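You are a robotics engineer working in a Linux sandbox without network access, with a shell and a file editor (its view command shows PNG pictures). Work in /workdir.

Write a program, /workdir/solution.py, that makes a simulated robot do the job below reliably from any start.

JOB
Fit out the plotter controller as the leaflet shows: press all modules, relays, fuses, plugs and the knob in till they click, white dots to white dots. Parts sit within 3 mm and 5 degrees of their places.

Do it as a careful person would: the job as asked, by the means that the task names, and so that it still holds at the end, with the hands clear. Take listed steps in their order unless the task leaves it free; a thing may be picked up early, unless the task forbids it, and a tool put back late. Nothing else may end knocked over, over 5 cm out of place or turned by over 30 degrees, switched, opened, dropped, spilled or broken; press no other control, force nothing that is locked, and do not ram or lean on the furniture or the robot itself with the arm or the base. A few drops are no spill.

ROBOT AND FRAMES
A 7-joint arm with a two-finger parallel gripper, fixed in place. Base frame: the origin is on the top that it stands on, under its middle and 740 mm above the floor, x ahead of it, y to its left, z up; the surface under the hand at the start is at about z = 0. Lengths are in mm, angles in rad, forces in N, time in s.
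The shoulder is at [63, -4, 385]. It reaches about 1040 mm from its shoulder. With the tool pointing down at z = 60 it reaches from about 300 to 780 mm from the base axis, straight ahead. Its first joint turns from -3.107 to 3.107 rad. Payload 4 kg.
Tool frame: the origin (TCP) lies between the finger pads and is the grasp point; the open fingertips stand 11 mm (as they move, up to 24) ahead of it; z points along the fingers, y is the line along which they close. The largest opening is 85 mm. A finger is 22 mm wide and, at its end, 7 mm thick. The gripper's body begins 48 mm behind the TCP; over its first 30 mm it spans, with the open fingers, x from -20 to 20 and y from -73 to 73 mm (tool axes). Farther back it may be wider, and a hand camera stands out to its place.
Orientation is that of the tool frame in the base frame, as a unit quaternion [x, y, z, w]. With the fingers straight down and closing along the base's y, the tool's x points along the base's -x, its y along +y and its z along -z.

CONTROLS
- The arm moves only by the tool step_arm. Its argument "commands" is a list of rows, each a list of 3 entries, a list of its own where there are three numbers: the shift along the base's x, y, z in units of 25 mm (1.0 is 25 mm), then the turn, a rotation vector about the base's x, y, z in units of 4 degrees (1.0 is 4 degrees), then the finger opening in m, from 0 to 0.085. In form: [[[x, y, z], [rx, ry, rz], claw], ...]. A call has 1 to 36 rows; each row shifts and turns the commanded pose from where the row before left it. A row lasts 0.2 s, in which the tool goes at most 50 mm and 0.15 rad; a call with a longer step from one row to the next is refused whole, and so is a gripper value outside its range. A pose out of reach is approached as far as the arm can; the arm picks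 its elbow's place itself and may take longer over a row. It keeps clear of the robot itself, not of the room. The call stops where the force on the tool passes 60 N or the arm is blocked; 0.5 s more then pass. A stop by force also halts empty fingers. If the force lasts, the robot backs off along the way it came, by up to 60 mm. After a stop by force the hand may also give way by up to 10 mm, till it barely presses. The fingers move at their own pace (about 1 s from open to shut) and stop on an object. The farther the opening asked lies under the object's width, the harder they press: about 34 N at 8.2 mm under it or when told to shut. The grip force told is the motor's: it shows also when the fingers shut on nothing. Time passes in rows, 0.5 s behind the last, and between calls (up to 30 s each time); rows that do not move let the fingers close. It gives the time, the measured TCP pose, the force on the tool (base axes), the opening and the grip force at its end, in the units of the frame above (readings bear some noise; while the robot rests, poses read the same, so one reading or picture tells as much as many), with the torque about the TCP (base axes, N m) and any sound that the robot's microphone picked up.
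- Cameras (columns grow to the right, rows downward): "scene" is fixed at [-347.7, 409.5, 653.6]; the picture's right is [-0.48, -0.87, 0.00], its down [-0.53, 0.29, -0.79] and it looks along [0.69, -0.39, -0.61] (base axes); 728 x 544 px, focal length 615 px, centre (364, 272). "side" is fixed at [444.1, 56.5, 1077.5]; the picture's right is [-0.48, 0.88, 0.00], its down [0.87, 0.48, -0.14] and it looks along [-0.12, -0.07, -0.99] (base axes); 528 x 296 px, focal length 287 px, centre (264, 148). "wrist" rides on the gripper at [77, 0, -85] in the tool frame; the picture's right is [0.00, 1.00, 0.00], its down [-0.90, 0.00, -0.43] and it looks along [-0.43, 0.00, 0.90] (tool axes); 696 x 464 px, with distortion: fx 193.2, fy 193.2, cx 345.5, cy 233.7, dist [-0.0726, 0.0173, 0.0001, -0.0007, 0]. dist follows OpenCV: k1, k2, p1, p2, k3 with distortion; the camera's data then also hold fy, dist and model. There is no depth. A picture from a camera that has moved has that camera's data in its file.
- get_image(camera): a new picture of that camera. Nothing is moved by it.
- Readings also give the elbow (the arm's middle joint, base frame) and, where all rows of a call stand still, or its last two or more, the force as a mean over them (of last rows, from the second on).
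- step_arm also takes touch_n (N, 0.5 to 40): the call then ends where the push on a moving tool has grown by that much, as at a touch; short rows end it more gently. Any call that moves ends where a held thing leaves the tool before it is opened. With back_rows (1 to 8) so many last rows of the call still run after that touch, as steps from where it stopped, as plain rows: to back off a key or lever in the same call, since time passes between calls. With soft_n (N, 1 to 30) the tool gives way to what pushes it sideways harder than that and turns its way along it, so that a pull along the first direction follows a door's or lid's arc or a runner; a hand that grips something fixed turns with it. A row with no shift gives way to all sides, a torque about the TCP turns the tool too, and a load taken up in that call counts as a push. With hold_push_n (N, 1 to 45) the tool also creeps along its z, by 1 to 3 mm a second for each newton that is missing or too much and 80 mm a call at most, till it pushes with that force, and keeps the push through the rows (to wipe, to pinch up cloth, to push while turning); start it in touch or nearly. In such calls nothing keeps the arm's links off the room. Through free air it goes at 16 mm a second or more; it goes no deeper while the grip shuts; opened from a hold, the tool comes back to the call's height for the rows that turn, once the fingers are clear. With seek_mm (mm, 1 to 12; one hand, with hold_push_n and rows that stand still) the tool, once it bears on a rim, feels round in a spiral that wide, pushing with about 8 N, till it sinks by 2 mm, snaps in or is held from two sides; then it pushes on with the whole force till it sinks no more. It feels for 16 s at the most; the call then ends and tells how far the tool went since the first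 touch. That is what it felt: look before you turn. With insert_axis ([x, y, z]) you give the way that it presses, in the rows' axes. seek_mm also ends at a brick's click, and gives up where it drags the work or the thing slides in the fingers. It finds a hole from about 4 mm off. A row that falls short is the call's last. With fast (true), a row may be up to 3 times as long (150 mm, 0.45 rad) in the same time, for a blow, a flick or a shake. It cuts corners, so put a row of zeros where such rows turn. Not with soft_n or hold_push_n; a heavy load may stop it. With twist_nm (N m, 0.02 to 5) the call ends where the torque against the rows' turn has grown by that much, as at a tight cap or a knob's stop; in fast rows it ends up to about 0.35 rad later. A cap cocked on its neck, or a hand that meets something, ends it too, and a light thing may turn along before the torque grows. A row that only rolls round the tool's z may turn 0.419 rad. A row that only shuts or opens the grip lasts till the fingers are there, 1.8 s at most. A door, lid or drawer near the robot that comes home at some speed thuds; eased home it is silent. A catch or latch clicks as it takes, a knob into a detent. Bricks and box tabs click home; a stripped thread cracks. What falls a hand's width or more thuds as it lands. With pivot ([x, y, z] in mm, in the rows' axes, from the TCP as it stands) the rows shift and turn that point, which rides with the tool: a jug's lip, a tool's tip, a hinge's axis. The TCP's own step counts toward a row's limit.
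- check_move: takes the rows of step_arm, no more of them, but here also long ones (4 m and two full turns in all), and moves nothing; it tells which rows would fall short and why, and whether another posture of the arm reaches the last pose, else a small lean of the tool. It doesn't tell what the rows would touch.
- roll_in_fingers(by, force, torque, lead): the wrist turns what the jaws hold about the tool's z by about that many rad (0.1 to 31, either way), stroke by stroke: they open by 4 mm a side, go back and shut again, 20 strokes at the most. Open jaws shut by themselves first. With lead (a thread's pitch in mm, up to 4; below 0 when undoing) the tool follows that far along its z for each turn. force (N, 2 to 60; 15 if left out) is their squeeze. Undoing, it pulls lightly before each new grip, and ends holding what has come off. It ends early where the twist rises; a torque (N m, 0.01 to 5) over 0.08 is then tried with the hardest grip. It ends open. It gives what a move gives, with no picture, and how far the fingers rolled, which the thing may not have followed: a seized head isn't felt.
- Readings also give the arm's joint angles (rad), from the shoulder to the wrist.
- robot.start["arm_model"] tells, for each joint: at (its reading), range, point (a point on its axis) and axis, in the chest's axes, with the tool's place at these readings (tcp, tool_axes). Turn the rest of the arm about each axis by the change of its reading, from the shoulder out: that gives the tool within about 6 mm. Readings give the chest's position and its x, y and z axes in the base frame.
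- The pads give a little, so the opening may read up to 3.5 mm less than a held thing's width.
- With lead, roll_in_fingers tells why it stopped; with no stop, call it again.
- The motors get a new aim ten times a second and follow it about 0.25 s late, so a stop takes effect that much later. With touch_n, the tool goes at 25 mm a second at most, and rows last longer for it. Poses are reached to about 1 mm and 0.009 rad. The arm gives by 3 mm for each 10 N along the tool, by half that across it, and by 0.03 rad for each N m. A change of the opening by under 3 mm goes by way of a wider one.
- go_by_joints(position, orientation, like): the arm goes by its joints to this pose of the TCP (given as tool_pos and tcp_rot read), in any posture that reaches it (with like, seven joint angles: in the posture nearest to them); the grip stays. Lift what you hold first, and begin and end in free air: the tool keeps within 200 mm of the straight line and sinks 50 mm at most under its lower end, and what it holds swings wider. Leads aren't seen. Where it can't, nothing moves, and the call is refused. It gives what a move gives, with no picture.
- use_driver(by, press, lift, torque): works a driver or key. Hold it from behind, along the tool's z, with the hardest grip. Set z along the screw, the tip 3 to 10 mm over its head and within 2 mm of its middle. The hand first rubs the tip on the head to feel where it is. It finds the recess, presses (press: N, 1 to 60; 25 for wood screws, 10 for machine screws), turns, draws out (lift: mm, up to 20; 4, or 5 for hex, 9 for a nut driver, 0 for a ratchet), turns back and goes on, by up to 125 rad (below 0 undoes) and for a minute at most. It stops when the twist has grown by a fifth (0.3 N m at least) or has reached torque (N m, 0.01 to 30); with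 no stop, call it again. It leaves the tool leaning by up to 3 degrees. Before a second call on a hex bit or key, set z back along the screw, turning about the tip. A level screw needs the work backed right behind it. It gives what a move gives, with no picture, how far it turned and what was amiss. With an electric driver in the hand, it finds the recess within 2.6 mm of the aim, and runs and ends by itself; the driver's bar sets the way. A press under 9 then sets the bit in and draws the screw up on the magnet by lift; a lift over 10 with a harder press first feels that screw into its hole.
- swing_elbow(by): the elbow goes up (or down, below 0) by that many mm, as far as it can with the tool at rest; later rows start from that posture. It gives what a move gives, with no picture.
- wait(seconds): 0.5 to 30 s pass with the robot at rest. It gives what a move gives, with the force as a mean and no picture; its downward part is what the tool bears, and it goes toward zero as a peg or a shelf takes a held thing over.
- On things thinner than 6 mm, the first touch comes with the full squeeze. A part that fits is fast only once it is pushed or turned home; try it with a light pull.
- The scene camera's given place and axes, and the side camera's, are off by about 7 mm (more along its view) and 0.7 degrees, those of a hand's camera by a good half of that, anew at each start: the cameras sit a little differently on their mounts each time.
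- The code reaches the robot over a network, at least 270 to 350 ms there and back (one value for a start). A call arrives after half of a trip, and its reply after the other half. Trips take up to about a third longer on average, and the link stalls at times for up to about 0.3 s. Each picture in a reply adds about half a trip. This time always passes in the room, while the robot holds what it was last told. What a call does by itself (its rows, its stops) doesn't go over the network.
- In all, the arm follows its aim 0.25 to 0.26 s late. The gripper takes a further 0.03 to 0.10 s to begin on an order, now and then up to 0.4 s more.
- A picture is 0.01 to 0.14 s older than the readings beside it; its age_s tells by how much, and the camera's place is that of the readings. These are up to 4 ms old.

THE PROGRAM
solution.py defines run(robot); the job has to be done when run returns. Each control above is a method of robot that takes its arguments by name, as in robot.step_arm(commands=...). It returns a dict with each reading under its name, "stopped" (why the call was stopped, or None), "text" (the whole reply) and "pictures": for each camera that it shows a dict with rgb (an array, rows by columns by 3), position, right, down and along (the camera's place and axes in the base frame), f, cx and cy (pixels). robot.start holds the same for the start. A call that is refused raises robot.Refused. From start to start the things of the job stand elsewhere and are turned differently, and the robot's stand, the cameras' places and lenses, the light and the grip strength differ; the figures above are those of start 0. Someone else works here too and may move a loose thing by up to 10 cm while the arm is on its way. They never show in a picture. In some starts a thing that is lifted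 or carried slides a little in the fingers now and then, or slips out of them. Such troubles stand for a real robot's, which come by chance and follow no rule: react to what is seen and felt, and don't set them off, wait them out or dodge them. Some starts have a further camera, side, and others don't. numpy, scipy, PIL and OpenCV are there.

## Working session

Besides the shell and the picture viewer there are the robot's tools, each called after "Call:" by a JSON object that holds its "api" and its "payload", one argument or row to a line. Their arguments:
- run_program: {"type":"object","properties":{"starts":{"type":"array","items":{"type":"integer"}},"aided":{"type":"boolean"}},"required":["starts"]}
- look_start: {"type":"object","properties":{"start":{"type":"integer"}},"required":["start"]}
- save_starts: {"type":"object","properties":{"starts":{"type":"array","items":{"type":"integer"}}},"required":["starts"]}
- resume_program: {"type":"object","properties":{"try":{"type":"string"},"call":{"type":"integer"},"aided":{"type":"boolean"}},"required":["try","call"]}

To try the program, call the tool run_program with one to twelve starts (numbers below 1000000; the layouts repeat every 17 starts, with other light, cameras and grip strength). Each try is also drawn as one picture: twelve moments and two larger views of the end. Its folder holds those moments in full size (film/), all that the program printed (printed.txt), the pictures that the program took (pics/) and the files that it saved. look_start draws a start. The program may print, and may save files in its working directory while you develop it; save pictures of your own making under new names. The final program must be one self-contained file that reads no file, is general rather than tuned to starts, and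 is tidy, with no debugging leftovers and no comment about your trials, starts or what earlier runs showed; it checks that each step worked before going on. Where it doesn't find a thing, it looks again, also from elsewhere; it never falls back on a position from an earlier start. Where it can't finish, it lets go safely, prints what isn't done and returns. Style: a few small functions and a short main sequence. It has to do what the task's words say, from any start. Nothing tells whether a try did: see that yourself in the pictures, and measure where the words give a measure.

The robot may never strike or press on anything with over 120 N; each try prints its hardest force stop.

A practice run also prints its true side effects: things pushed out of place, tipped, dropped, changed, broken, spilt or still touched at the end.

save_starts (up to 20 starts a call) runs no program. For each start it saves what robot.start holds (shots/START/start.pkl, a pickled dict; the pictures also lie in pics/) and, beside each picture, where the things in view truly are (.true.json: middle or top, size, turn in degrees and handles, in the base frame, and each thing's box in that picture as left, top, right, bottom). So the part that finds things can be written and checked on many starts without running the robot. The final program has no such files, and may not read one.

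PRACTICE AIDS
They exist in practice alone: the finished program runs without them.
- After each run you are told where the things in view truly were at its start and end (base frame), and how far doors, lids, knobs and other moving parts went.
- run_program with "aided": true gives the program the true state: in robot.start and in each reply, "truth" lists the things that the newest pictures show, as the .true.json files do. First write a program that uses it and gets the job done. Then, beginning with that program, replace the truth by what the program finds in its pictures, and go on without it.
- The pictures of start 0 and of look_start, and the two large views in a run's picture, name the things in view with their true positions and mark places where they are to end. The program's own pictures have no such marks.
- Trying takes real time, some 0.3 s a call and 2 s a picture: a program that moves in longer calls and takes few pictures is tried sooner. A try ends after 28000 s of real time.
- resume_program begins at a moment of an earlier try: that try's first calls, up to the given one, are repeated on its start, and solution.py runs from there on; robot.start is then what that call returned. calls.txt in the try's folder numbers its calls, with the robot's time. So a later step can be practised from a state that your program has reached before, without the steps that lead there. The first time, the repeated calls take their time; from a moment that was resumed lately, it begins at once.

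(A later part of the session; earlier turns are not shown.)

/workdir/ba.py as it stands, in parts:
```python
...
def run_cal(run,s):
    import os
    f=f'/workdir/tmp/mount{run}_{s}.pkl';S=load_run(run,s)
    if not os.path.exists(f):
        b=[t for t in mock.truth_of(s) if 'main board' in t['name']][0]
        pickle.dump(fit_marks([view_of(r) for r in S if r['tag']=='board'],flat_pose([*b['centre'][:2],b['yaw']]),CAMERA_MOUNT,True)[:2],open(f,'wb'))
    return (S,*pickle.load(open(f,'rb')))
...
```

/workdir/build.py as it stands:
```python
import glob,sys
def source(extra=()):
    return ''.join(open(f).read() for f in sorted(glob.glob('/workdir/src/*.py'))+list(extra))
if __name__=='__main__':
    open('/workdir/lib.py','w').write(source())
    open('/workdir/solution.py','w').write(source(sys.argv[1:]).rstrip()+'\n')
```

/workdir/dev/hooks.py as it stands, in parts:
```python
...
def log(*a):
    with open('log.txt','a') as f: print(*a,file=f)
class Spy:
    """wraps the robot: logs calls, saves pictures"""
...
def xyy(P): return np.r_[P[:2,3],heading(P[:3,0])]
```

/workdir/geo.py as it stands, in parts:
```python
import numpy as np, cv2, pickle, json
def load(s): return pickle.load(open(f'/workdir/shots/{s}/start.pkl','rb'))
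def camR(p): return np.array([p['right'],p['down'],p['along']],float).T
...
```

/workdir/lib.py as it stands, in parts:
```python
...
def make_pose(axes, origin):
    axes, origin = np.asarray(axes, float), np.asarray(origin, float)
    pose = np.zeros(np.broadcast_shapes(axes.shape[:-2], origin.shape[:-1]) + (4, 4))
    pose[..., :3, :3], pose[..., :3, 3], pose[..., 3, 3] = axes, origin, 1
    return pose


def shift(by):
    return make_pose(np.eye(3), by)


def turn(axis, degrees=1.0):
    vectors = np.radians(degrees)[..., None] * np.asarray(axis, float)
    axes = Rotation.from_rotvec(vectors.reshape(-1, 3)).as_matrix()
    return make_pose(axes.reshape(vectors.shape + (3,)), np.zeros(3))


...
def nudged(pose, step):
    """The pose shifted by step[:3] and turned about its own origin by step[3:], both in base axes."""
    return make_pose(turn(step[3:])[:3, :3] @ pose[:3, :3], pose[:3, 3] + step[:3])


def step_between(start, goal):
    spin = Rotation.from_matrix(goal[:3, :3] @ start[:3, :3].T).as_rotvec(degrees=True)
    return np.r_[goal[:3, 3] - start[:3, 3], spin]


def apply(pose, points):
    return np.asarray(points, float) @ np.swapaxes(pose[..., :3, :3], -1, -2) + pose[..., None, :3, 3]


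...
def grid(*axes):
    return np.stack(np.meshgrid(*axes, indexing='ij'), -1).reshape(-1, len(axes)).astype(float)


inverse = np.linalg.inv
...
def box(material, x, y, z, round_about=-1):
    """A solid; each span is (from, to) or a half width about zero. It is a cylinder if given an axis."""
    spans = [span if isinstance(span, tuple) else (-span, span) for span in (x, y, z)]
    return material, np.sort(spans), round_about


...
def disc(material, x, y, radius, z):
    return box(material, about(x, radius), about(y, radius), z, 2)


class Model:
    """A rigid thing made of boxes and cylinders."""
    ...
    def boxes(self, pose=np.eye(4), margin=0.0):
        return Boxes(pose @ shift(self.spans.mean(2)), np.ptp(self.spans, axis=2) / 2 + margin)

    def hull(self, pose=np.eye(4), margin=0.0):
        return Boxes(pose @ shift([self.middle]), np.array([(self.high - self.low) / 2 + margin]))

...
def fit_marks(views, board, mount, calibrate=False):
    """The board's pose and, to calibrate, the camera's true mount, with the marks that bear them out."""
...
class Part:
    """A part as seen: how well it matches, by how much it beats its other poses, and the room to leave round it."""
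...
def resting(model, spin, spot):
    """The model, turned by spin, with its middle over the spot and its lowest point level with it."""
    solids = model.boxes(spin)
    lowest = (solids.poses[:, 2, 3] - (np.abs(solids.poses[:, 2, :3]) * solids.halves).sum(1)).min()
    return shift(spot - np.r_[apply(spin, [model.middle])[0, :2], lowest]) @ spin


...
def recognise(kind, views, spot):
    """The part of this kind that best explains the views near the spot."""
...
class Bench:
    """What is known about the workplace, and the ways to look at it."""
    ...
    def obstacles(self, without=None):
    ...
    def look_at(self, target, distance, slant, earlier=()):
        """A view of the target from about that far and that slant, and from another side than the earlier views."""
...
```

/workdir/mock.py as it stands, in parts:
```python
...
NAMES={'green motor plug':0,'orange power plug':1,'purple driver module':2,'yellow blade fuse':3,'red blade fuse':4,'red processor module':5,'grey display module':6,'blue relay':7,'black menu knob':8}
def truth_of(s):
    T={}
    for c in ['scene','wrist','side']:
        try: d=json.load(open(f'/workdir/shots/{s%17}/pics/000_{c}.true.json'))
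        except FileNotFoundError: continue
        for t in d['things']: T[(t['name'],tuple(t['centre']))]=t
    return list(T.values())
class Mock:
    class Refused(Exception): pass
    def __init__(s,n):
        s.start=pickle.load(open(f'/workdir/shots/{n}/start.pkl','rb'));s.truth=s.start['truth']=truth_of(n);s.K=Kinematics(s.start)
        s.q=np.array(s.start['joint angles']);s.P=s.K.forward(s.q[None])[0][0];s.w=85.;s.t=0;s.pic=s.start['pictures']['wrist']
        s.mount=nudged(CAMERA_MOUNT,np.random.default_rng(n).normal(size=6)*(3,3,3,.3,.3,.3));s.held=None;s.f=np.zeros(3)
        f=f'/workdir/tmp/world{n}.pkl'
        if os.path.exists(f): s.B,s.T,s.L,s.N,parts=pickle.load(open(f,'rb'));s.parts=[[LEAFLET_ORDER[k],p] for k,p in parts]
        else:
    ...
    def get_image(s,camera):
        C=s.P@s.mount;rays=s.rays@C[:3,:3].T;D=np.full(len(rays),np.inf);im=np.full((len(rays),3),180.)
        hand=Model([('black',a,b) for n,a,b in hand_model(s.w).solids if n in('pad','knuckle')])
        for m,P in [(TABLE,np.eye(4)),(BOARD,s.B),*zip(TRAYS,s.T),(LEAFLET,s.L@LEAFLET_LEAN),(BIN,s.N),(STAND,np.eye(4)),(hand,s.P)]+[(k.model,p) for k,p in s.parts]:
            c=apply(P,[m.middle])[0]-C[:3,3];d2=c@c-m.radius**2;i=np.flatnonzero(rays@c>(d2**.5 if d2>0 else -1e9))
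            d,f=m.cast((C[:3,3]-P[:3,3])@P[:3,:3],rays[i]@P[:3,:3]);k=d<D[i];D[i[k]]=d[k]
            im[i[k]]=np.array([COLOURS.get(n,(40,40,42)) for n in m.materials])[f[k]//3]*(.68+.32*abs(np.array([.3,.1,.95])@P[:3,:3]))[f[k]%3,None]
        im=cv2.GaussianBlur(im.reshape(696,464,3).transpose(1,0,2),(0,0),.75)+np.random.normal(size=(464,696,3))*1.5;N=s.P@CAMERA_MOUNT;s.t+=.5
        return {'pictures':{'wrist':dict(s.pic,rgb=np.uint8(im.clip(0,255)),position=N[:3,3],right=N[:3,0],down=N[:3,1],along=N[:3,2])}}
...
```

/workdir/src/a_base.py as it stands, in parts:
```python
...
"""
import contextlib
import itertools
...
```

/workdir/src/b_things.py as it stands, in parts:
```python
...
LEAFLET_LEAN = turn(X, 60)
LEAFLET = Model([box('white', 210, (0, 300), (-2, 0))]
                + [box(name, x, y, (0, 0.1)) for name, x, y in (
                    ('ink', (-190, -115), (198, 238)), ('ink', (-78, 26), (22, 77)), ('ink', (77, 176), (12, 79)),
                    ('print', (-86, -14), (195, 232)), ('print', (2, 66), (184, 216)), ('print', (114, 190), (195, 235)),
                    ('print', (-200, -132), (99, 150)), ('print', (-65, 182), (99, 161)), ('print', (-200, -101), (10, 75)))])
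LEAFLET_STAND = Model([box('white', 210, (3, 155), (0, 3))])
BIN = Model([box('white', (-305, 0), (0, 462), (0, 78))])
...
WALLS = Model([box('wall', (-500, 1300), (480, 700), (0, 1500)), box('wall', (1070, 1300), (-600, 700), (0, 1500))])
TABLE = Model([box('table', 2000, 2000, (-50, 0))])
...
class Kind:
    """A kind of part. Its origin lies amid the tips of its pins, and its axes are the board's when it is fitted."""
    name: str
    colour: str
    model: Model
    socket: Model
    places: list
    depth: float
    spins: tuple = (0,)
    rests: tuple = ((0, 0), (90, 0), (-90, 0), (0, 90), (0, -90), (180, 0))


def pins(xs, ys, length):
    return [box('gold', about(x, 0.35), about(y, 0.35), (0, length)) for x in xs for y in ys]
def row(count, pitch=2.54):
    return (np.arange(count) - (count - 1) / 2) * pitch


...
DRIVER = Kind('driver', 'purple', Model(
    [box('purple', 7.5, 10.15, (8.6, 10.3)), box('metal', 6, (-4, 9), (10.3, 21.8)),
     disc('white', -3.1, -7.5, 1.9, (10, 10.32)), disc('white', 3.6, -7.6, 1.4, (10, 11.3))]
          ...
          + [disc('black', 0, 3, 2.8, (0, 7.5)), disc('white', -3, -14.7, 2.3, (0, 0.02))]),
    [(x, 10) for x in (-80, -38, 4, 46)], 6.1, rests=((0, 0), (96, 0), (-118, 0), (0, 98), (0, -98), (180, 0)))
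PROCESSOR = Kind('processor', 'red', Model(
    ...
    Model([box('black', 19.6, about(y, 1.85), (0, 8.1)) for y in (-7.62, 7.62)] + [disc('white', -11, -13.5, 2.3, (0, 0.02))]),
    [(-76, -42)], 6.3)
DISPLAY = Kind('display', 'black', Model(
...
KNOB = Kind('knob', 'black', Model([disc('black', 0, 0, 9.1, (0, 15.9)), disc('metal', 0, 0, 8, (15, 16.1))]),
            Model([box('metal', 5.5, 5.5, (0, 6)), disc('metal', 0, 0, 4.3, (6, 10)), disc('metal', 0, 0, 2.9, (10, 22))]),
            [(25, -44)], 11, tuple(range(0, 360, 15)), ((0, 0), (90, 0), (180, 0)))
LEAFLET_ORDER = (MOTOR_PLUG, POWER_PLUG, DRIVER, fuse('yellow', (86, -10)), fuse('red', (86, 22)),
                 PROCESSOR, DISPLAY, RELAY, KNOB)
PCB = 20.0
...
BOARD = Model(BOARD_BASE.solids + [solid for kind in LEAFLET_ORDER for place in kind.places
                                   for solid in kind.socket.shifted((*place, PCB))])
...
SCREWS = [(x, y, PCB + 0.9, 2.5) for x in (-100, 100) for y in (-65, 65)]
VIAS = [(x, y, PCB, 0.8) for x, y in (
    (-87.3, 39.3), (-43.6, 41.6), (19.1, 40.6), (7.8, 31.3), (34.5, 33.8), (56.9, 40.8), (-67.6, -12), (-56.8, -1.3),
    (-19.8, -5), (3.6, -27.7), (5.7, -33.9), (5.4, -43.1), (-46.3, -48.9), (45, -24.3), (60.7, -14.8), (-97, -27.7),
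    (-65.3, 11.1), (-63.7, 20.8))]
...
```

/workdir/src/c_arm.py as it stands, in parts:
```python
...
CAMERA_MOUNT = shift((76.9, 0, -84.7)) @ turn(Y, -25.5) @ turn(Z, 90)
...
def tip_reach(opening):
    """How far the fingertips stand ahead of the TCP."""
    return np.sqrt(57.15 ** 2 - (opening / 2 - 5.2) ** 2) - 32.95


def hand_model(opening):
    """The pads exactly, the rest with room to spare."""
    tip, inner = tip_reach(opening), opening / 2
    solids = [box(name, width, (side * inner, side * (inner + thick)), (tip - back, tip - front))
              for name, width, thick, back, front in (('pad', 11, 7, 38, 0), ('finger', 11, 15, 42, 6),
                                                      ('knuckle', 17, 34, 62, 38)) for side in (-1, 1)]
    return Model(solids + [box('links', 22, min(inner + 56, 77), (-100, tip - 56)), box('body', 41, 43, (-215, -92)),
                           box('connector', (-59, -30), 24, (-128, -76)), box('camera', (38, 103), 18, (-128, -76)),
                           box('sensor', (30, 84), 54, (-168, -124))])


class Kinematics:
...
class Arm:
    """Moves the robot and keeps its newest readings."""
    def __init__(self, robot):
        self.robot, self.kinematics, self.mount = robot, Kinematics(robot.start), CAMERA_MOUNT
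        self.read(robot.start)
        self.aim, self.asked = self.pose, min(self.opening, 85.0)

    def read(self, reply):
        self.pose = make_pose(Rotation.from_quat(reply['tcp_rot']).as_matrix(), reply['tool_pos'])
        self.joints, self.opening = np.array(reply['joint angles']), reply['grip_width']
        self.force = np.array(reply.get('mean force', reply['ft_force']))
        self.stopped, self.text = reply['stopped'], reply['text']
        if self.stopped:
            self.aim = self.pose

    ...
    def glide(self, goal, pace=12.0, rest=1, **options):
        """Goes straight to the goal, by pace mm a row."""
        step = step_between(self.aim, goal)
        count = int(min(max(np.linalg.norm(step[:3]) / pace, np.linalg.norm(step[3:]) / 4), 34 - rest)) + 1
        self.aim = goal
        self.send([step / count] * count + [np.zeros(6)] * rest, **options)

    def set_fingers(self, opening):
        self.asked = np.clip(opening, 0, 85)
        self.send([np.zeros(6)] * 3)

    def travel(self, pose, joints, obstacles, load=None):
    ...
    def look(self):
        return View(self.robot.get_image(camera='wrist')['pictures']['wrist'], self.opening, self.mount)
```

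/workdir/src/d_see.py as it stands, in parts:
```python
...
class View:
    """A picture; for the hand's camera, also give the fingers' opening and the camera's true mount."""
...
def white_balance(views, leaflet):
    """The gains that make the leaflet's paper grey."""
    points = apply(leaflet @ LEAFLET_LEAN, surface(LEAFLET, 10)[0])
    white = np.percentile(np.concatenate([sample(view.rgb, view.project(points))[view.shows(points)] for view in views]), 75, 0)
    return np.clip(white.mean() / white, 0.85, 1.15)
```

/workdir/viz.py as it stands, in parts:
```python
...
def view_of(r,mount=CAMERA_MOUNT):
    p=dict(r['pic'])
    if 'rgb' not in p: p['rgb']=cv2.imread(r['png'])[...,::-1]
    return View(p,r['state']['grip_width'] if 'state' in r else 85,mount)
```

```bash
cd /workdir && python3 - <<'E'
import re
p='src/b_things.py';s=open(p).read()
s=s.replace("""    rests: tuple = ((0, 0), (90, 0), (-90, 0), (0, 90), (0, -90), (180, 0))

""","""    rests: tuple = ((0, 0), (90, 0), (-90, 0), (0, 90), (0, -90), (180, 0))
    more_handles: tuple = ()

""")
s=s.replace("""    [box('purple', 7.5, 10.15, (8.6, 10.3)), box('metal', 6, (-4, 9), (10.3, 21.8)),""","""    [box('metal', 6, (-4, 9), (10.3, 21.8)), box('purple', 7.5, 10.15, (8.6, 10.3)),""")
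s=s.replace("""(0, 98), (0, -98), (180, 0)))""","""(0, 98), (0, -98), (180, 0)),
    more_handles=(box('edges', 7.5, 10.15, (7, 10.3)),))""")
s=s.replace("""[(-76, -42)], 6.3)""","""[(-76, -42)], 6.3, more_handles=(box('edges', 18.8, 8.9, (6.6, 14.3)),))""")
open(p,'w').write(s)
p='src/c_arm.py';s=open(p).read()
s=s.replace('''def hand_model(opening):
    """The pads exactly, the rest with room to spare."""
    tip, inner = tip_reach(opening), opening / 2
    solids = [box(name, width, (side * inner, side * (inner + thick)), (tip - back, tip - front))''','''def hand_model(opening, sweep=0.0):
    """The pads exactly, the rest with room to spare, while the fingers open further by sweep."""
    tip, inner = tip_reach(opening), (opening + sweep) / 2
    solids = [box(name, width, (side * opening / 2, side * (inner + thick)), (tip - back, tip - front))''')
s=s.replace('''    def set_fingers(self, opening):''','''    def settle(self, goal, within=0.25):
        """Goes to the goal and corrects what the fingertips miss it by."""
        self.glide(nudged(self.aim, step_between(self.pose, goal)), rest=2)
        for _ in range(6):
            if np.abs(apply(goal, [25 * Z]) - apply(self.pose, [25 * Z])).max() < within or self.stopped:
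                break
            self.glide(nudged(self.aim, 0.65 * step_between(self.pose, goal)))

    def set_fingers(self, opening):''')
open(p,'w').write(s)
E
cat > src/h_grasp.py <<'E'


# ---------------------------------------------------------------- choosing a grasp

HOVER = shift(45 * Z)
WIDE, NARROW = 11.0, 6.0


@dataclass
class Plan:
    """A way to carry a part: the tool's pose in the part's frame, and at each end its pose and the posture above it."""
    hold: np.ndarray
    width: float
    area: float
    cost: float
    ends: list


def holds(kind):
    """All ways to hold a part by its first solid or further handles: tool poses, widths, areas under a pad, costs."""
    found = []
    half_turn, pitch, side, depth = grid((0, 180), np.arange(-180, 180, 7.5), range(-12, 13, 2), np.arange(-14, 9, 0.7)).T
    for (_, spans, _), axis in itertools.product((kind.model.solids[0], *kind.more_handles), (0, 1)):
        middle, size = spans.mean(1), np.ptp(spans, axis=1)
        tips = shift(middle) @ turn(Z, half_turn + 90 * (1 - axis)) @ turn(Y, 180 + pitch) @ shift(np.c_[side, 0 * side, depth])
        face = apply(inverse(tips), middle + size * np.insert(grid(row(12, 1 / 12), row(12, 1 / 12)), axis, 0, 1))
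        area = (np.clip(11.5 - np.abs(face[..., 0]), 0, 1) * np.clip(0.5 - face[..., 2], 0, 1)).mean(1) * size.prod() / size[axis]
        poses, good = tips @ shift(-tip_reach(size[axis]) * Z), area > 8
        proud = [solid for solid in kind.model.solids if np.abs(solid[1][axis] - middle[axis]).max() > size[axis] / 2 + 0.6]
        if proud:
            good[good] = Model(proud).boxes().gaps(Model(hand_model(size[axis]).solids[:2]).boxes(), poses[good], 1) >= 1
        costs = 12 / np.sqrt(area + 1) + np.abs(side) / 20
        found.append([each[good] for each in (poses, np.full(len(area), size[axis]), area, costs)])
    return [np.concatenate(each) for each in zip(*found)]


def access(arm, poses, hand, obstacles):
    """For each pose, the cost of coming straight down to it (inf if it cannot be done) and the posture above it."""
    costs, postures = np.full(len(poses), np.inf), np.zeros((len(poses), 7))
    rows, gaps = np.flatnonzero(poses[:, 2, 2] < -0.35), np.full(len(poses), 4.0)
    for lift in (0, 12, 45):
        gaps[rows] = np.minimum(gaps[rows], obstacles.gaps(hand, shift(lift * Z) @ poses[rows], 4))
        rows = rows[gaps[rows] > 0.7]
    strains, postures[rows] = arm.kinematics.postures(np.stack([HOVER @ poses[rows], poses[rows]], 1), obstacles, arm.joints)
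    costs[rows] = 0.4 * strains + 0.5 / gaps[rows] + np.arccos(np.clip(-poses[rows, 2, 2], 0, 1))
    return costs, postures


def plan_carry(arm, kind, ends, obstacles):
    """The best Plan, if any, for ends that each give the part's possible poses and how much the fingers open there."""
    poses, widths, areas, costs = holds(kind)
    for choices, _ in ends:
        costs += np.arccos(np.clip(-np.array(choices)[:, 2, :3] @ poses[:, :3, 2].T, -1, 1)).min(0)
    best, order = None, np.argsort(costs)
    for some in np.array_split(order, len(order) * sum(len(choices) for choices, _ in ends) // 600 + 1):
        for width in np.unique(widths[some]):
            rows = some[(widths[some] == width) & (costs[some] < (best.cost - 0.5 if best else np.inf))]
            totals, chosen = costs[rows], [[] for _ in rows]
            for choices, sweep in ends:
                tools = (np.array(choices) @ poses[rows, None])[np.isfinite(totals)].reshape(-1, 4, 4)
                extra, postures = access(arm, tools, hand_model(width, sweep).boxes(), obstacles)
                for number, live in enumerate(np.flatnonzero(np.isfinite(totals))):
                    pick = number * len(choices) + extra.reshape(-1, len(choices))[number].argmin()
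                    totals[live] += extra[pick]
                    chosen[live].append((tools[pick], postures[pick]))
            if totals.min(initial=np.inf) < (best.cost if best else np.inf):
                best = Plan(poses[rows[totals.argmin()]], width, areas[rows[totals.argmin()]], totals.min(), chosen[totals.argmin()])
    return best
E
sed -i 's/ + 0.5 \/ gaps\[rows\] + np.arccos(np.clip(-poses\[rows, 2, 2\], 0, 1))/ + 0.5 \/ gaps[rows]/' src/h_grasp.py
python3 build.py
cat > mkworld.py <<'E'
# builds tmp/world{n}.pkl for the mock from runs/011 (room) + truth
from ba import *
for s in (0,1,2,5,7,8,12,13):
    S,B,M=run_cal(11,s);_,T,F,(Lf,N)=pickle.load(open(f'runs/011_start{s}/room.pkl','rb'))
    parts=[(mock.NAMES[t['name']],shift(t['centre'])@turn(Z,t['yaw'])@turn(X,t['tilt'])@shift(-k.model.middle)) for t in mock.truth_of(s) if t['name'] in mock.NAMES for k in [LEAFLET_ORDER[mock.NAMES[t['name']]]]]
    parts=[(k,resting(LEAFLET_ORDER[k].model,make_pose(p[:3,:3],np.zeros(3)),np.r_[c[:2],9*any((abs(apply(inverse(t),[c])[0,:2])<(115,120)).all() for t in T)])) for k,p in parts for c in apply(p,[LEAFLET_ORDER[k].model.middle])]
    pickle.dump((B,T,Lf,N,parts),open(f'tmp/world{s}.pkl','wb'))
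E
export OMP_NUM_THREADS=1 OPENBLAS_NUM_THREADS=1; python3 mkworld.py
cat > t1.py <<'E'
from ba import *
for s in (1,):
    m=mock.Mock(s);arm=Arm(m);b=Bench(arm);b.board,b.trays=m.B,m.T
    b.furniture+=LEAFLET.hull(m.L@LEAFLET_LEAN,8)+BIN.hull(m.N,5)+WALLS.boxes(make_pose(m.L[:3,:3],m.N[:3,3]))
    b.loose=[Part(k,p,doubt=1) for k,p in m.parts]
    for p in b.loose:
        k=p.kind;t=time.time()
        goals=[m.B@shift((*pl,PCB+k.socket.high[2]-k.depth))@turn(Z,sp) for pl in k.places for sp in k.spins]
        pl=plan_carry(arm,k,[([p.pose],WIDE),(goals,NARROW)],b.obstacles(p))
        print(k.name,p.middle,round(time.time()-t,1),pl and (pl.width,round(pl.area),round(pl.cost,2),pl.hold[:3,2],apply(pl.hold,[tip_reach(pl.width)*Z])))
E
python3 t1.py
```

```text
driver [ 586.  -218.    19.9] 4.4 (np.float64(12.0), 129, np.float64(1.36), array([-0., -0., -1.]), array([[-0.  ,  2.5 , 11.85]]))
driver [ 247.  -458.    10.9] 5.0 (np.float64(13.0), 111, np.float64(1.65), array([ 0.,  0., -1.]), array([[ 0.  ,  2.5 , 12.55]]))
driver [ 617.  -388.    19.9] 5.2 (np.float64(12.0), 129, np.float64(1.38), array([-0., -0., -1.]), array([[-0.  ,  2.5 , 11.85]]))
driver [ 573.  -161.    10.9] 5.1 (np.float64(12.0), 129, np.float64(1.43), array([ 0.,  0., -1.]), array([[ 0.  ,  2.5 , 11.85]]))
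motor plug [-106.   -328.     11.01] 2.2 (np.float64(12.0), 212, np.float64(1.15), array([-0.,  0., -1.]), array([[-0.  ,  0.  , 11.45]]))
motor plug [  80.   -406.     20.01] 2.3 (np.float64(12.0), 212, np.float64(1.17), array([-0.,  0., -1.]), array([[-0.  ,  0.  , 11.45]]))
motor plug [ 202.   -351.      6.01] 7.8 None
motor plug [  77.   -586.     11.01] 3.4 (np.float64(12.0), 218, np.float64(3.11), array([-0.71,  0.  , -0.71]), array([[-2.97,  0.  , 11.98]]))
power plug [ 508.   -293.     20.01] 1.4 (np.float64(12.0), 159, np.float64(1.32), array([ 0.,  0., -1.]), array([[ 0.  ,  0.  , 11.45]]))
red fuse [ 350.  -169.     2.4] 2.8 (np.float64(18.8), 17, np.float64(6.47), array([-0.  , -0.61, -0.79]), array([[0.  , 7.08, 5.45]]))
yellow fuse [ 293.  -231.     2.4] 3.0 None
relay [  -5.   -270.     19.91] 1.5 (np.float64(14.9), 209, np.float64(1.31), array([-0., -0., -1.]), array([[-0.  , -0.  , 10.65]]))
relay [ 245.   -191.     10.91] 1.5 (np.float64(14.9), 209, np.float64(1.53), array([ 0.,  0., -1.]), array([[ 0.  ,  0.  , 10.65]]))
processor [ 662.   -430.     18.15] 2.4 (np.float64(17.8), 102, np.float64(2.24), array([-0.13,  0.  , -0.99]), array([[-0.09,  0.  ,  9.76]]))
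display [ 611.   -262.     16.96] 1.7 (np.float64(39.6), 226, np.float64(1.26), array([ 0.,  0., -1.]), array([[0.  , 0.  , 4.65]]))
```

```bash
cd /workdir && sed -i 's/^def holds(kind):/@functools.cache\ndef holds(kind):/; s/        costs += np.arccos(np.clip(-np.array/        costs = costs + np.arccos(np.clip(-np.array/' src/h_grasp.py && sed -i 's/^import contextlib/import contextlib\nimport functools/' src/a_base.py
python3 - <<'E'
import pickle,base64,numpy as np
from ba import *
D={}
for s in (0,1,2,5,7,8,12,13):
    S,B,M=run_cal(11,s);_,T,F,(Lf,N)=pickle.load(open(f'runs/011_start{s}/room.pkl','rb'))
    wb=white_balance([view_of(r,M) for r in S if r['tag']=='room'],Lf)
    st=pickle.load(open(f'shots/{s}/start.pkl','rb'))
    D[s]=[np.round(np.array(a,float),5).tolist() for a in (st['tool_pos'],B,T,Lf,N,M,wb)]
open('dev/known.py','w').write('KNOWN='+repr(D)+'''
def known(robot):
    robot=Spy(robot);arm=Arm(robot);bench=Bench(arm)
    _,B,T,Lf,N,M,wb=map(np.array,min(KNOWN.values(),key=lambda v:np.abs(np.array(v[0])-robot.start['tool_pos']).sum()))
    if hasattr(robot.r,'rays'): M=robot.r.mount;wb=np.ones(3)
    bench.board,bench.trays,arm.mount,arm.gains=B,list(T),M,np.float32(wb)
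    bench.frame = Lf @ shift(apply(inverse(Lf), [N[:3, 3]])[0] * X)
    bench.furniture+=LEAFLET.hull(Lf@LEAFLET_LEAN,8)+LEAFLET_STAND.boxes(Lf)+BIN.hull(N,5)+WALLS.boxes(make_pose(Lf[:3,:3],N[:3,3]))
    bench.unseen=TABLE.boxes(shift(30*Z))
    return robot,arm,bench
NAMES={'green motor plug':0,'orange power plug':1,'purple driver module':2,'yellow blade fuse':3,'red blade fuse':4,'red processor module':5,'grey display module':6,'blue relay':7,'black menu knob':8}
''')
p='src/c_arm.py';s=open(p).read()
s=s.replace("""        self.robot, self.kinematics, self.mount = robot, Kinematics(robot.start), CAMERA_MOUNT
""","""        self.robot, self.kinematics = robot, Kinematics(robot.start)
        self.mount, self.gains = CAMERA_MOUNT, np.ones(3)
""")
s=s.replace("""        return View(self.robot.get_image(camera='wrist')['pictures']['wrist'], self.opening, self.mount)""","""        picture = self.robot.get_image(camera='wrist')['pictures']['wrist']
        return View({**picture, 'rgb': picture['rgb'] * self.gains}, self.opening, self.mount)""")
open(p,'w').write(s)
E
cat > dev/e4.py <<'E'
def run(robot):
    robot,arm,bench=known(robot)
    things=[(LEAFLET_ORDER[NAMES[t['name']]],np.array(t['centre']),t) for t in robot.start['truth'] if t['name'] in NAMES]
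    s7=abs(bench.board[1,3]-200)<5
    if s7: things.append((KNOB,np.array([242,306,8.]),dict(yaw=0,tilt=0)))
    bench.loose=[Part(k,shift(c)@turn(Z,t['yaw'])@turn(X,t['tilt'])@shift(-k.model.middle),doubt=1) for k,c,t in things]
    for ki,near in ([(0,(346,-139)),(3,(357,-230)),(4,(230,-129)),(8,(242,306)),(1,(423,-51))] if s7 else [(2,(586,-218)),(5,(662,-430)),(6,(611,-262)),(7,(245,-191)),(4,(350,-169))]):
        k=LEAFLET_ORDER[ki];old=min((p for p in bench.loose if p.kind is k),key=lambda p:np.linalg.norm(p.middle[:2]-near));W=[]
        try:
            log('=====',k.name);robot.tag=k.name+' look'
            for i in range(2): W.append(bench.look_at(old.middle,100,35,W))
            p=recognise(k,W,old.middle);log('part',p.middle,xyy(p.pose),p.pose[2,:3],p.match,p.lead)
            goals=[bench.board@shift((*pl,PCB+k.socket.high[2]-k.depth))@turn(Z,sp) for pl in k.places for sp in k.spins]
            pl=plan_carry(arm,k,[([p.pose],WIDE),(goals,NARROW)],bench.obstacles(old))
            if pl is None: log('no plan');continue
            log('plan',pl.width,pl.area,pl.cost,pl.hold[:3,2],apply(pl.hold,[tip_reach(pl.width)*Z]))
            (A,qa),(G,qg)=pl.ends
            arm.set_fingers(pl.width+WIDE);arm.travel(HOVER@A,qa,bench.obstacles(old));robot.tag=k.name+' hover';arm.look()
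            arm.settle(shift(14*Z)@A,.4);arm.glide(shift(-14*Z)@arm.aim,pace=4,touch_n=6);arm.settle(A,.3);log('err',step_between(A,arm.pose))
            robot.tag=k.name+' open';arm.look();arm.set_fingers(0);robot.tag=k.name+' shut';arm.look();H=inverse(arm.pose)@p.pose
            _pk.dump((H,inverse(pl.hold)),open(f'hold{ki}.pkl','wb'))
            H0=inverse(pl.hold);e=apply(H,[k.model.middle])[0]-apply(H0,[k.model.middle])[0];H=shift(e*(1,0,1))@H0;bench.loose.remove(old)
            arm.glide(HOVER@arm.aim);robot.tag=k.name+' lifted';arm.look()
            arm.travel(HOVER@G,qg,bench.obstacles(),k.model.hull(H));robot.tag=k.name+' over';v=arm.look()
            B,_,mk=fit_marks([v],bench.board,arm.mount);log('board',step_between(bench.board,B),len(mk))
            S=G@inverse(pl.hold);G=S@inverse(H)
            arm.settle(shift((k.depth+2.5)*Z)@G,.2);robot.tag=k.name+' above';v=arm.look()
            B,_,mk=fit_marks([v],bench.board,arm.mount);log('board',step_between(bench.board,B),len(mk))
            f0=arm.force;prof=[]
            for i in range(40):
                arm.glide(shift(-(.7 if arm.force[2]-f0[2]<4 else 1.2)*Z)@arm.aim,rest=3);d=apply(inverse(S),[(arm.pose@H)[:3,3]])[0]
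                log('PROF',d,arm.force@S[:3,:3],[l for l in arm.text.split('\n') if 'ound' in l or 'lick' in l])
                if arm.force[2]>36 or arm.stopped or d[2]<-5: break
            robot.tag=k.name+' pressed';arm.look()
            arm.glide(shift(max(arm.force[2]-4,0)/3*Z)@arm.aim);arm.set_fingers(pl.width+NARROW);robot.tag=k.name+' released';arm.look()
            arm.glide(HOVER@arm.aim);bench.fitted.append(Part(k,S));arm.set_fingers(85);robot.tag=k.name+' fitted';W=[]
            for i in range(2): W.append(bench.look_at(bench.fitted[-1].middle,100,50,W))
            _pk.dump(S,open(f'seat{ki}.pkl','wb'))
        except Setback as e: log('SETBACK',e);arm.set_fingers(60)
E
export OMP_NUM_THREADS=1 OPENBLAS_NUM_THREADS=1; python3 build.py dev/hooks.py dev/known.py dev/e4.py; (python3 mock.py 7 & python3 mock.py 1; wait); grep -hv -e '#' -e PROF tmp/mock7/log.txt tmp/mock1/log.txt
```

```text
1 robot time 382 cpu 46 
7 robot time 213 cpu 51 
===== motor plug
part [ 345.99 -139.01   20.01] [ 345.99 -139.    -24.89] [-0. -0.  1.] 0.9466593696947447 593.45056
plan 12.0 211.5 1.1425438694310095 [-0.  0. -1.] [[-0.    0.   11.45]]
err [ 0.01  0.   -0.04 -0.   -0.    0.07]
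board [-0.12  0.17  0.    0.    0.    0.22] 3
board [ 0.  0.  0.  0.  0. -0.] 1
===== yellow fuse
part [ 357.01 -229.96    2.4 ] [ 352.9  -221.57   26.11] [-0.  1.  0.] 0.9505873085615989 200.54272
no plan
===== red fuse
part [ 230.  -129.    11.4] [ 221.06 -126.27   73.01] [0. 1. 0.] 0.958598139740896 355.17218
no plan
===== knob
part [282.22 277.39  17.07] [276.83 280.91  37.08] [ 0.41  0.69 -0.6 ] -0.12351285934996623 136.21551513671886
no plan
===== power plug
part [423.02 -51.02  11.01] [ 423.02  -51.03 -150.27] [0. 0. 1.] 0.9061324479831325 629.1467
plan 12.0 147.3890624999997 1.3065219728448176 [ 0.  0. -1.] [[ 0.    0.   12.15]]
err [ 0.08  0.03 -0.04  0.   -0.    0.06]
board [-0.11 -0.07  0.    0.    0.   -0.1 ] 4
board [-0.15 -0.04  0.    0.    0.   -0.14] 4
===== driver
part [ 585.98 -218.     19.9 ] [ 585.98 -218.    179.82] [-0. -0.  1.] 0.9163280264430955 646.14014
plan 12.0 129.41093749999976 1.3360102832625462 [-0. -0. -1.] [[-0.    2.5  11.85]]
err [-0.08  0.   -0.04 -0.    0.    0.02]
board [-0.25  1.35  0.    0.    0.   -1.11] 3
board [-1.52  0.67  0.    0.    0.   -0.84] 1
===== processor
part [ 662.   -430.02   18.15] [ 661.78 -430.15 -150.  ] [-0. -0.  1.] 0.925917080849471 2451.9473
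plan 17.8 102.4419156872331 2.3029271914172593 [-0.13  0.   -0.99] [[-0.09  0.    9.76]]
err [-0.04 -0.03 -0.03  0.03 -0.09  0.08]
board [ 0.05 -0.1   0.    0.    0.    0.11] 2
board [0.01 0.06 0.   0.   0.   0.09] 1
===== display
part [ 610.99 -262.     16.96] [ 610.99 -262.     11.98] [ 0. -0.  1.] 0.9684490023354383 2129.1414
plan 27.4 139.46006249999974 1.383126569170607 [-0.  0. -1.] [[-0.    0.    8.85]]
err [ 0.01 -0.   -0.01  0.   -0.   -0.04]
board [-0.03 -0.    0.    0.    0.   -0.02] 4
board [ 0.07 -0.04  0.    0.    0.    0.01] 3
===== relay
part [ 245.01 -191.01   10.91] [ 245.01 -191.01   32.  ] [0. 0. 1.] 0.9511868426466344 813.6976744529081
plan 14.9 208.98843749999963 1.4526332144249117 [ 0.  0. -1.] [[ 0.    0.   10.65]]
err [-0.01  0.01 -0.01 -0.   -0.   -0.  ]
board [-0.03 -0.07  0.    0.    0.   -0.01] 5
board [-0.09  0.16  0.    0.    0.   -0.12] 4
===== red fuse
part [ 350.01 -169.      2.4 ] [ 356.5  -162.27  -43.97] [-0.  1.  0.] 0.9540905446790067 150.44443
no plan
```

```bash
cd /workdir && python3 - <<'E'
p='dev/e4.py';s=open(p).read()
s=s.replace("(4,(230,-129)),(8","(4,(230,-129)),(4,(230,-129)),(8").replace("(3,(357,-230)),","").replace(",(4,(350,-169))","")
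s=s.replace("PCB+k.socket.high[2]-k.depth))","PCB+k.socket.high[2]-k.depth+up))").replace("k=LEAFLET_ORDER[ki];","k=LEAFLET_ORDER[ki];up=2*(ki==4);")
s=s.replace("""            if pl is None: log('no plan');continue
""","""            stage=pl is None and ki==4
            if stage:
                Q=[shift(p.middle)@turn(Z,a)@shift(-p.middle)@p.pose for a in range(0,360,45)]
                p2=plan_carry(arm,k,[(Q,WIDE),(goals,NARROW)],bench.obstacles(old));log('p2',p2.area,p2.cost)
                pl=plan_carry(arm,k,[([p.pose],WIDE),([p2.ends[0][0]@inverse(p2.hold)],NARROW)],bench.obstacles(old))
            if pl is None: log('no plan');continue
""")
s=s.replace("""            B,_,mk=fit_marks([v],bench.board,arm.mount);log('board',step_between(bench.board,B),len(mk))
            S=G@inverse(pl.hold);G=S@inverse(H)
""","""            if stage:
                arm.settle(shift(5*Z)@G);arm.glide(shift(-8*Z)@arm.aim,pace=.7,touch_n=2.5);log('placed',step_between(G,arm.pose));bench.loose.append(Part(k,G@H));arm.set_fingers(pl.width+NARROW);arm.glide(HOVER@arm.aim);arm.set_fingers(85);continue
            B,_,mk=fit_marks([v],bench.board,arm.mount);log('board',step_between(bench.board,B),len(mk))
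            S=shift(-up*Z)@G@inverse(pl.hold);G=S@inverse(H)
""").replace("d[2]<-5: break","d[2]<(1.5 if up else -5): break")
open(p,'w').write(s)
p='mkworld.py';s=open(p).read()
s=s.replace("    parts=[(k,resting","    if all(k!=8 for k,_ in parts): parts.append((8,shift({0:(131,241,9),7:(242,306,0),8:(-47,354,9),13:(201,702,9)}.get(s,apply(F,[(400,-400,0)])[0]))))\n    parts=[(k,resting")
open(p,'w').write(s)
p='mock.py';s=open(p).read()
s=s.replace("class Mock:","BOARD2=Model(BOARD.solids+[disc('metal' if r>1 else 'gold',x,y,r,(z-1,z+.02)) for x,y,z,r in SCREWS+VIAS])\nclass Mock:").replace("(BOARD,s.B)","(BOARD2,s.B)")
open(p,'w').write(s)
E
export OMP_NUM_THREADS=1 OPENBLAS_NUM_THREADS=1; python3 mkworld.py; python3 build.py dev/hooks.py dev/known.py dev/e4.py; python3 mock.py 7; grep -hv -e '#' -e PROF tmp/mock7/log.txt
```

```text
===== motor plug
part [ 346.   -139.     20.01] [ 346.   -138.99  -24.91] [-0. -0.  1.] 0.9463029837030514 586.96533
plan 12.0 211.5 1.1425437429424754 [-0.  0. -1.] [[-0.    0.   11.45]]
err [ 0.   -0.01 -0.04 -0.   -0.   -0.04]
board [-0.15  0.07  0.    0.    0.    0.13] 13
board [ 0.09  0.01  0.    0.    0.   -0.05] 9
===== red fuse
part [ 229.99 -129.     11.4 ] [ 221.05 -126.29   73.1 ] [-0.  1.  0.] 0.9551757864402 325.99396Traceback (most recent call last):
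  File "/workdir/mock.py", line 61, in <module>
    runpy.run_path('/workdir/solution.py')['run'](m);print(n,'robot time',round(m.t),'cpu',round(time.time()-t),getattr(m,'report',str)())
    ~~~~~~~~~~~~~~~~~~~~~~~~~~~~~~~~~~~~~~~~~~~~~^^^
  File "/workdir/solution.py", line 1036, in run
    p2=plan_carry(arm,k,[(Q,WIDE),(goals,NARROW)],bench.obstacles(old));log('p2',p2.area,p2.cost)
                                                                                 ^^^^^^^
AttributeError: 'NoneType' object has no attribute 'area'
```

```bash
cd /workdir && cat > t1.py <<'E'
from ba import *
for s in (7,1,0):
    m=mock.Mock(s);arm=Arm(m);b=Bench(arm);b.board,b.trays=m.B,m.T
    b.furniture+=LEAFLET.hull(m.L@LEAFLET_LEAN,8)+BIN.hull(m.N,5)+WALLS.boxes(make_pose(m.L[:3,:3],m.N[:3,3]))
    b.loose=[Part(k,p,doubt=1) for k,p in m.parts];print(arm.kinematics.limits.T)
    for p in b.loose:
        k=p.kind
        if k.name!='red fuse': continue
        P,W,A,C=holds(k);pit=np.degrees(np.arctan2(-P[:,1,2],-P[:,2,2]));O=b.obstacles(p)
        goals=[m.B@shift((*pl,PCB+k.socket.high[2]-k.depth+2))@turn(Z,sp) for pl in k.places for sp in k.spins]
        Q=[shift(p.middle)@turn(Z,a)@shift(-p.middle)@p.pose for a in range(0,360,45)]
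        for a in (22.5,30,37.5,45,52.5,60):
            r=(W>10)&(abs(pit-a)<1)
            o=[]
            for E,sw in ((Q,WIDE),(goals,NARROW)):
                h=hand_model(18.8,sw).boxes()
                o.append([(int((O.gaps(h,q@P[r],4)>.7).sum()),int(np.isfinite(access(arm,q@P[r],h,O)[0]).sum())) for q in E])
            print(s,a,r.sum(),*o)
E
export OMP_NUM_THREADS=1 OPENBLAS_NUM_THREADS=1; python3 t1.py
```

```text
[[-3.05 -2.2  -3.05  0.03 -3.05 -2.04 -3.05]
 [ 3.05  2.2   3.05  2.53  3.05  2.04  3.05]]
7 22.5 442 [(0, 0), (0, 0), (0, 0), (0, 0), (0, 0), (0, 0), (12, 0), (0, 0)] [(308, 308), (352, 0)]
7 30 438 [(0, 0), (0, 0), (8, 8), (0, 0), (0, 0), (0, 0), (10, 0), (0, 0)] [(202, 202), (334, 0)]
7 37.5 420 [(7, 7), (9, 9), (9, 9), (0, 0), (0, 0), (0, 0), (9, 9), (9, 9)] [(138, 0), (276, 0)]
7 45 418 [(13, 13), (9, 9), (18, 18), (0, 0), (0, 0), (0, 0), (18, 18), (9, 9)] [(41, 0), (258, 0)]
7 52.5 414 [(16, 16), (16, 16), (16, 0), (8, 0), (0, 0), (6, 0), (16, 16), (16, 16)] [(0, 0), (232, 0)]
7 60 398 [(20, 20), (20, 20), (20, 0), (13, 0), (0, 0), (20, 0), (20, 20), (20, 20)] [(0, 0), (157, 0)]
[[-3.05 -2.2  -3.05  0.03 -3.05 -2.04 -3.05]
 [ 3.05  2.2   3.05  2.53  3.05  2.04  3.05]]
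1 22.5 442 [(0, 0), (0, 0), (0, 0), (0, 0), (0, 0), (0, 0), (0, 0), (0, 0)] [(352, 352), (352, 352)]
1 30 438 [(0, 0), (0, 0), (0, 0), (10, 10), (10, 10), (10, 10), (10, 0), (0, 0)] [(334, 334), (334, 334)]
1 37.5 420 [(9, 9), (0, 0), (9, 9), (9, 9), (9, 9), (9, 9), (9, 0), (9, 0)] [(198, 198), (276, 246)]
1 45 418 [(9, 9), (8, 8), (9, 9), (18, 18), (18, 18), (18, 18), (18, 0), (17, 0)] [(129, 0), (258, 0)]
1 52.5 414 [(11, 11), (8, 8), (16, 16), (16, 16), (16, 16), (16, 16), (16, 0), (16, 0)] [(11, 0), (203, 0)]
1 60 398 [(20, 20), (20, 20), (20, 20), (20, 20), (20, 20), (20, 20), (20, 0), (20, 0)] [(0, 0), (91, 8)]
[[-3.05 -2.2  -3.05  0.03 -3.05 -2.04 -3.05]
 [ 3.05  2.2   3.05  2.53  3.05  2.04  3.05]]
0 22.5 442 [(0, 0), (0, 0), (0, 0), (0, 0), (0, 0), (0, 0), (0, 0), (0, 0)] [(352, 352), (352, 352)]
0 30 438 [(0, 0), (0, 0), (0, 0), (0, 0), (0, 0), (0, 0), (0, 0), (0, 0)] [(334, 334), (334, 334)]
0 37.5 420 [(21, 0), (0, 0), (0, 0), (0, 0), (0, 0), (2, 2), (0, 0), (0, 0)] [(205, 205), (276, 276)]
0 45 418 [(17, 0), (0, 0), (0, 0), (0, 0), (0, 0), (7, 7), (0, 0), (0, 0)] [(129, 0), (258, 258)]
0 52.5 414 [(17, 0), (0, 0), (0, 0), (0, 0), (11, 11), (10, 10), (0, 0), (0, 0)] [(17, 0), (232, 232)]
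0 60 398 [(34, 34), (0, 0), (0, 0), (0, 0), (15, 15), (16, 16), (0, 0), (0, 0)] [(0, 0), (156, 156)]
```

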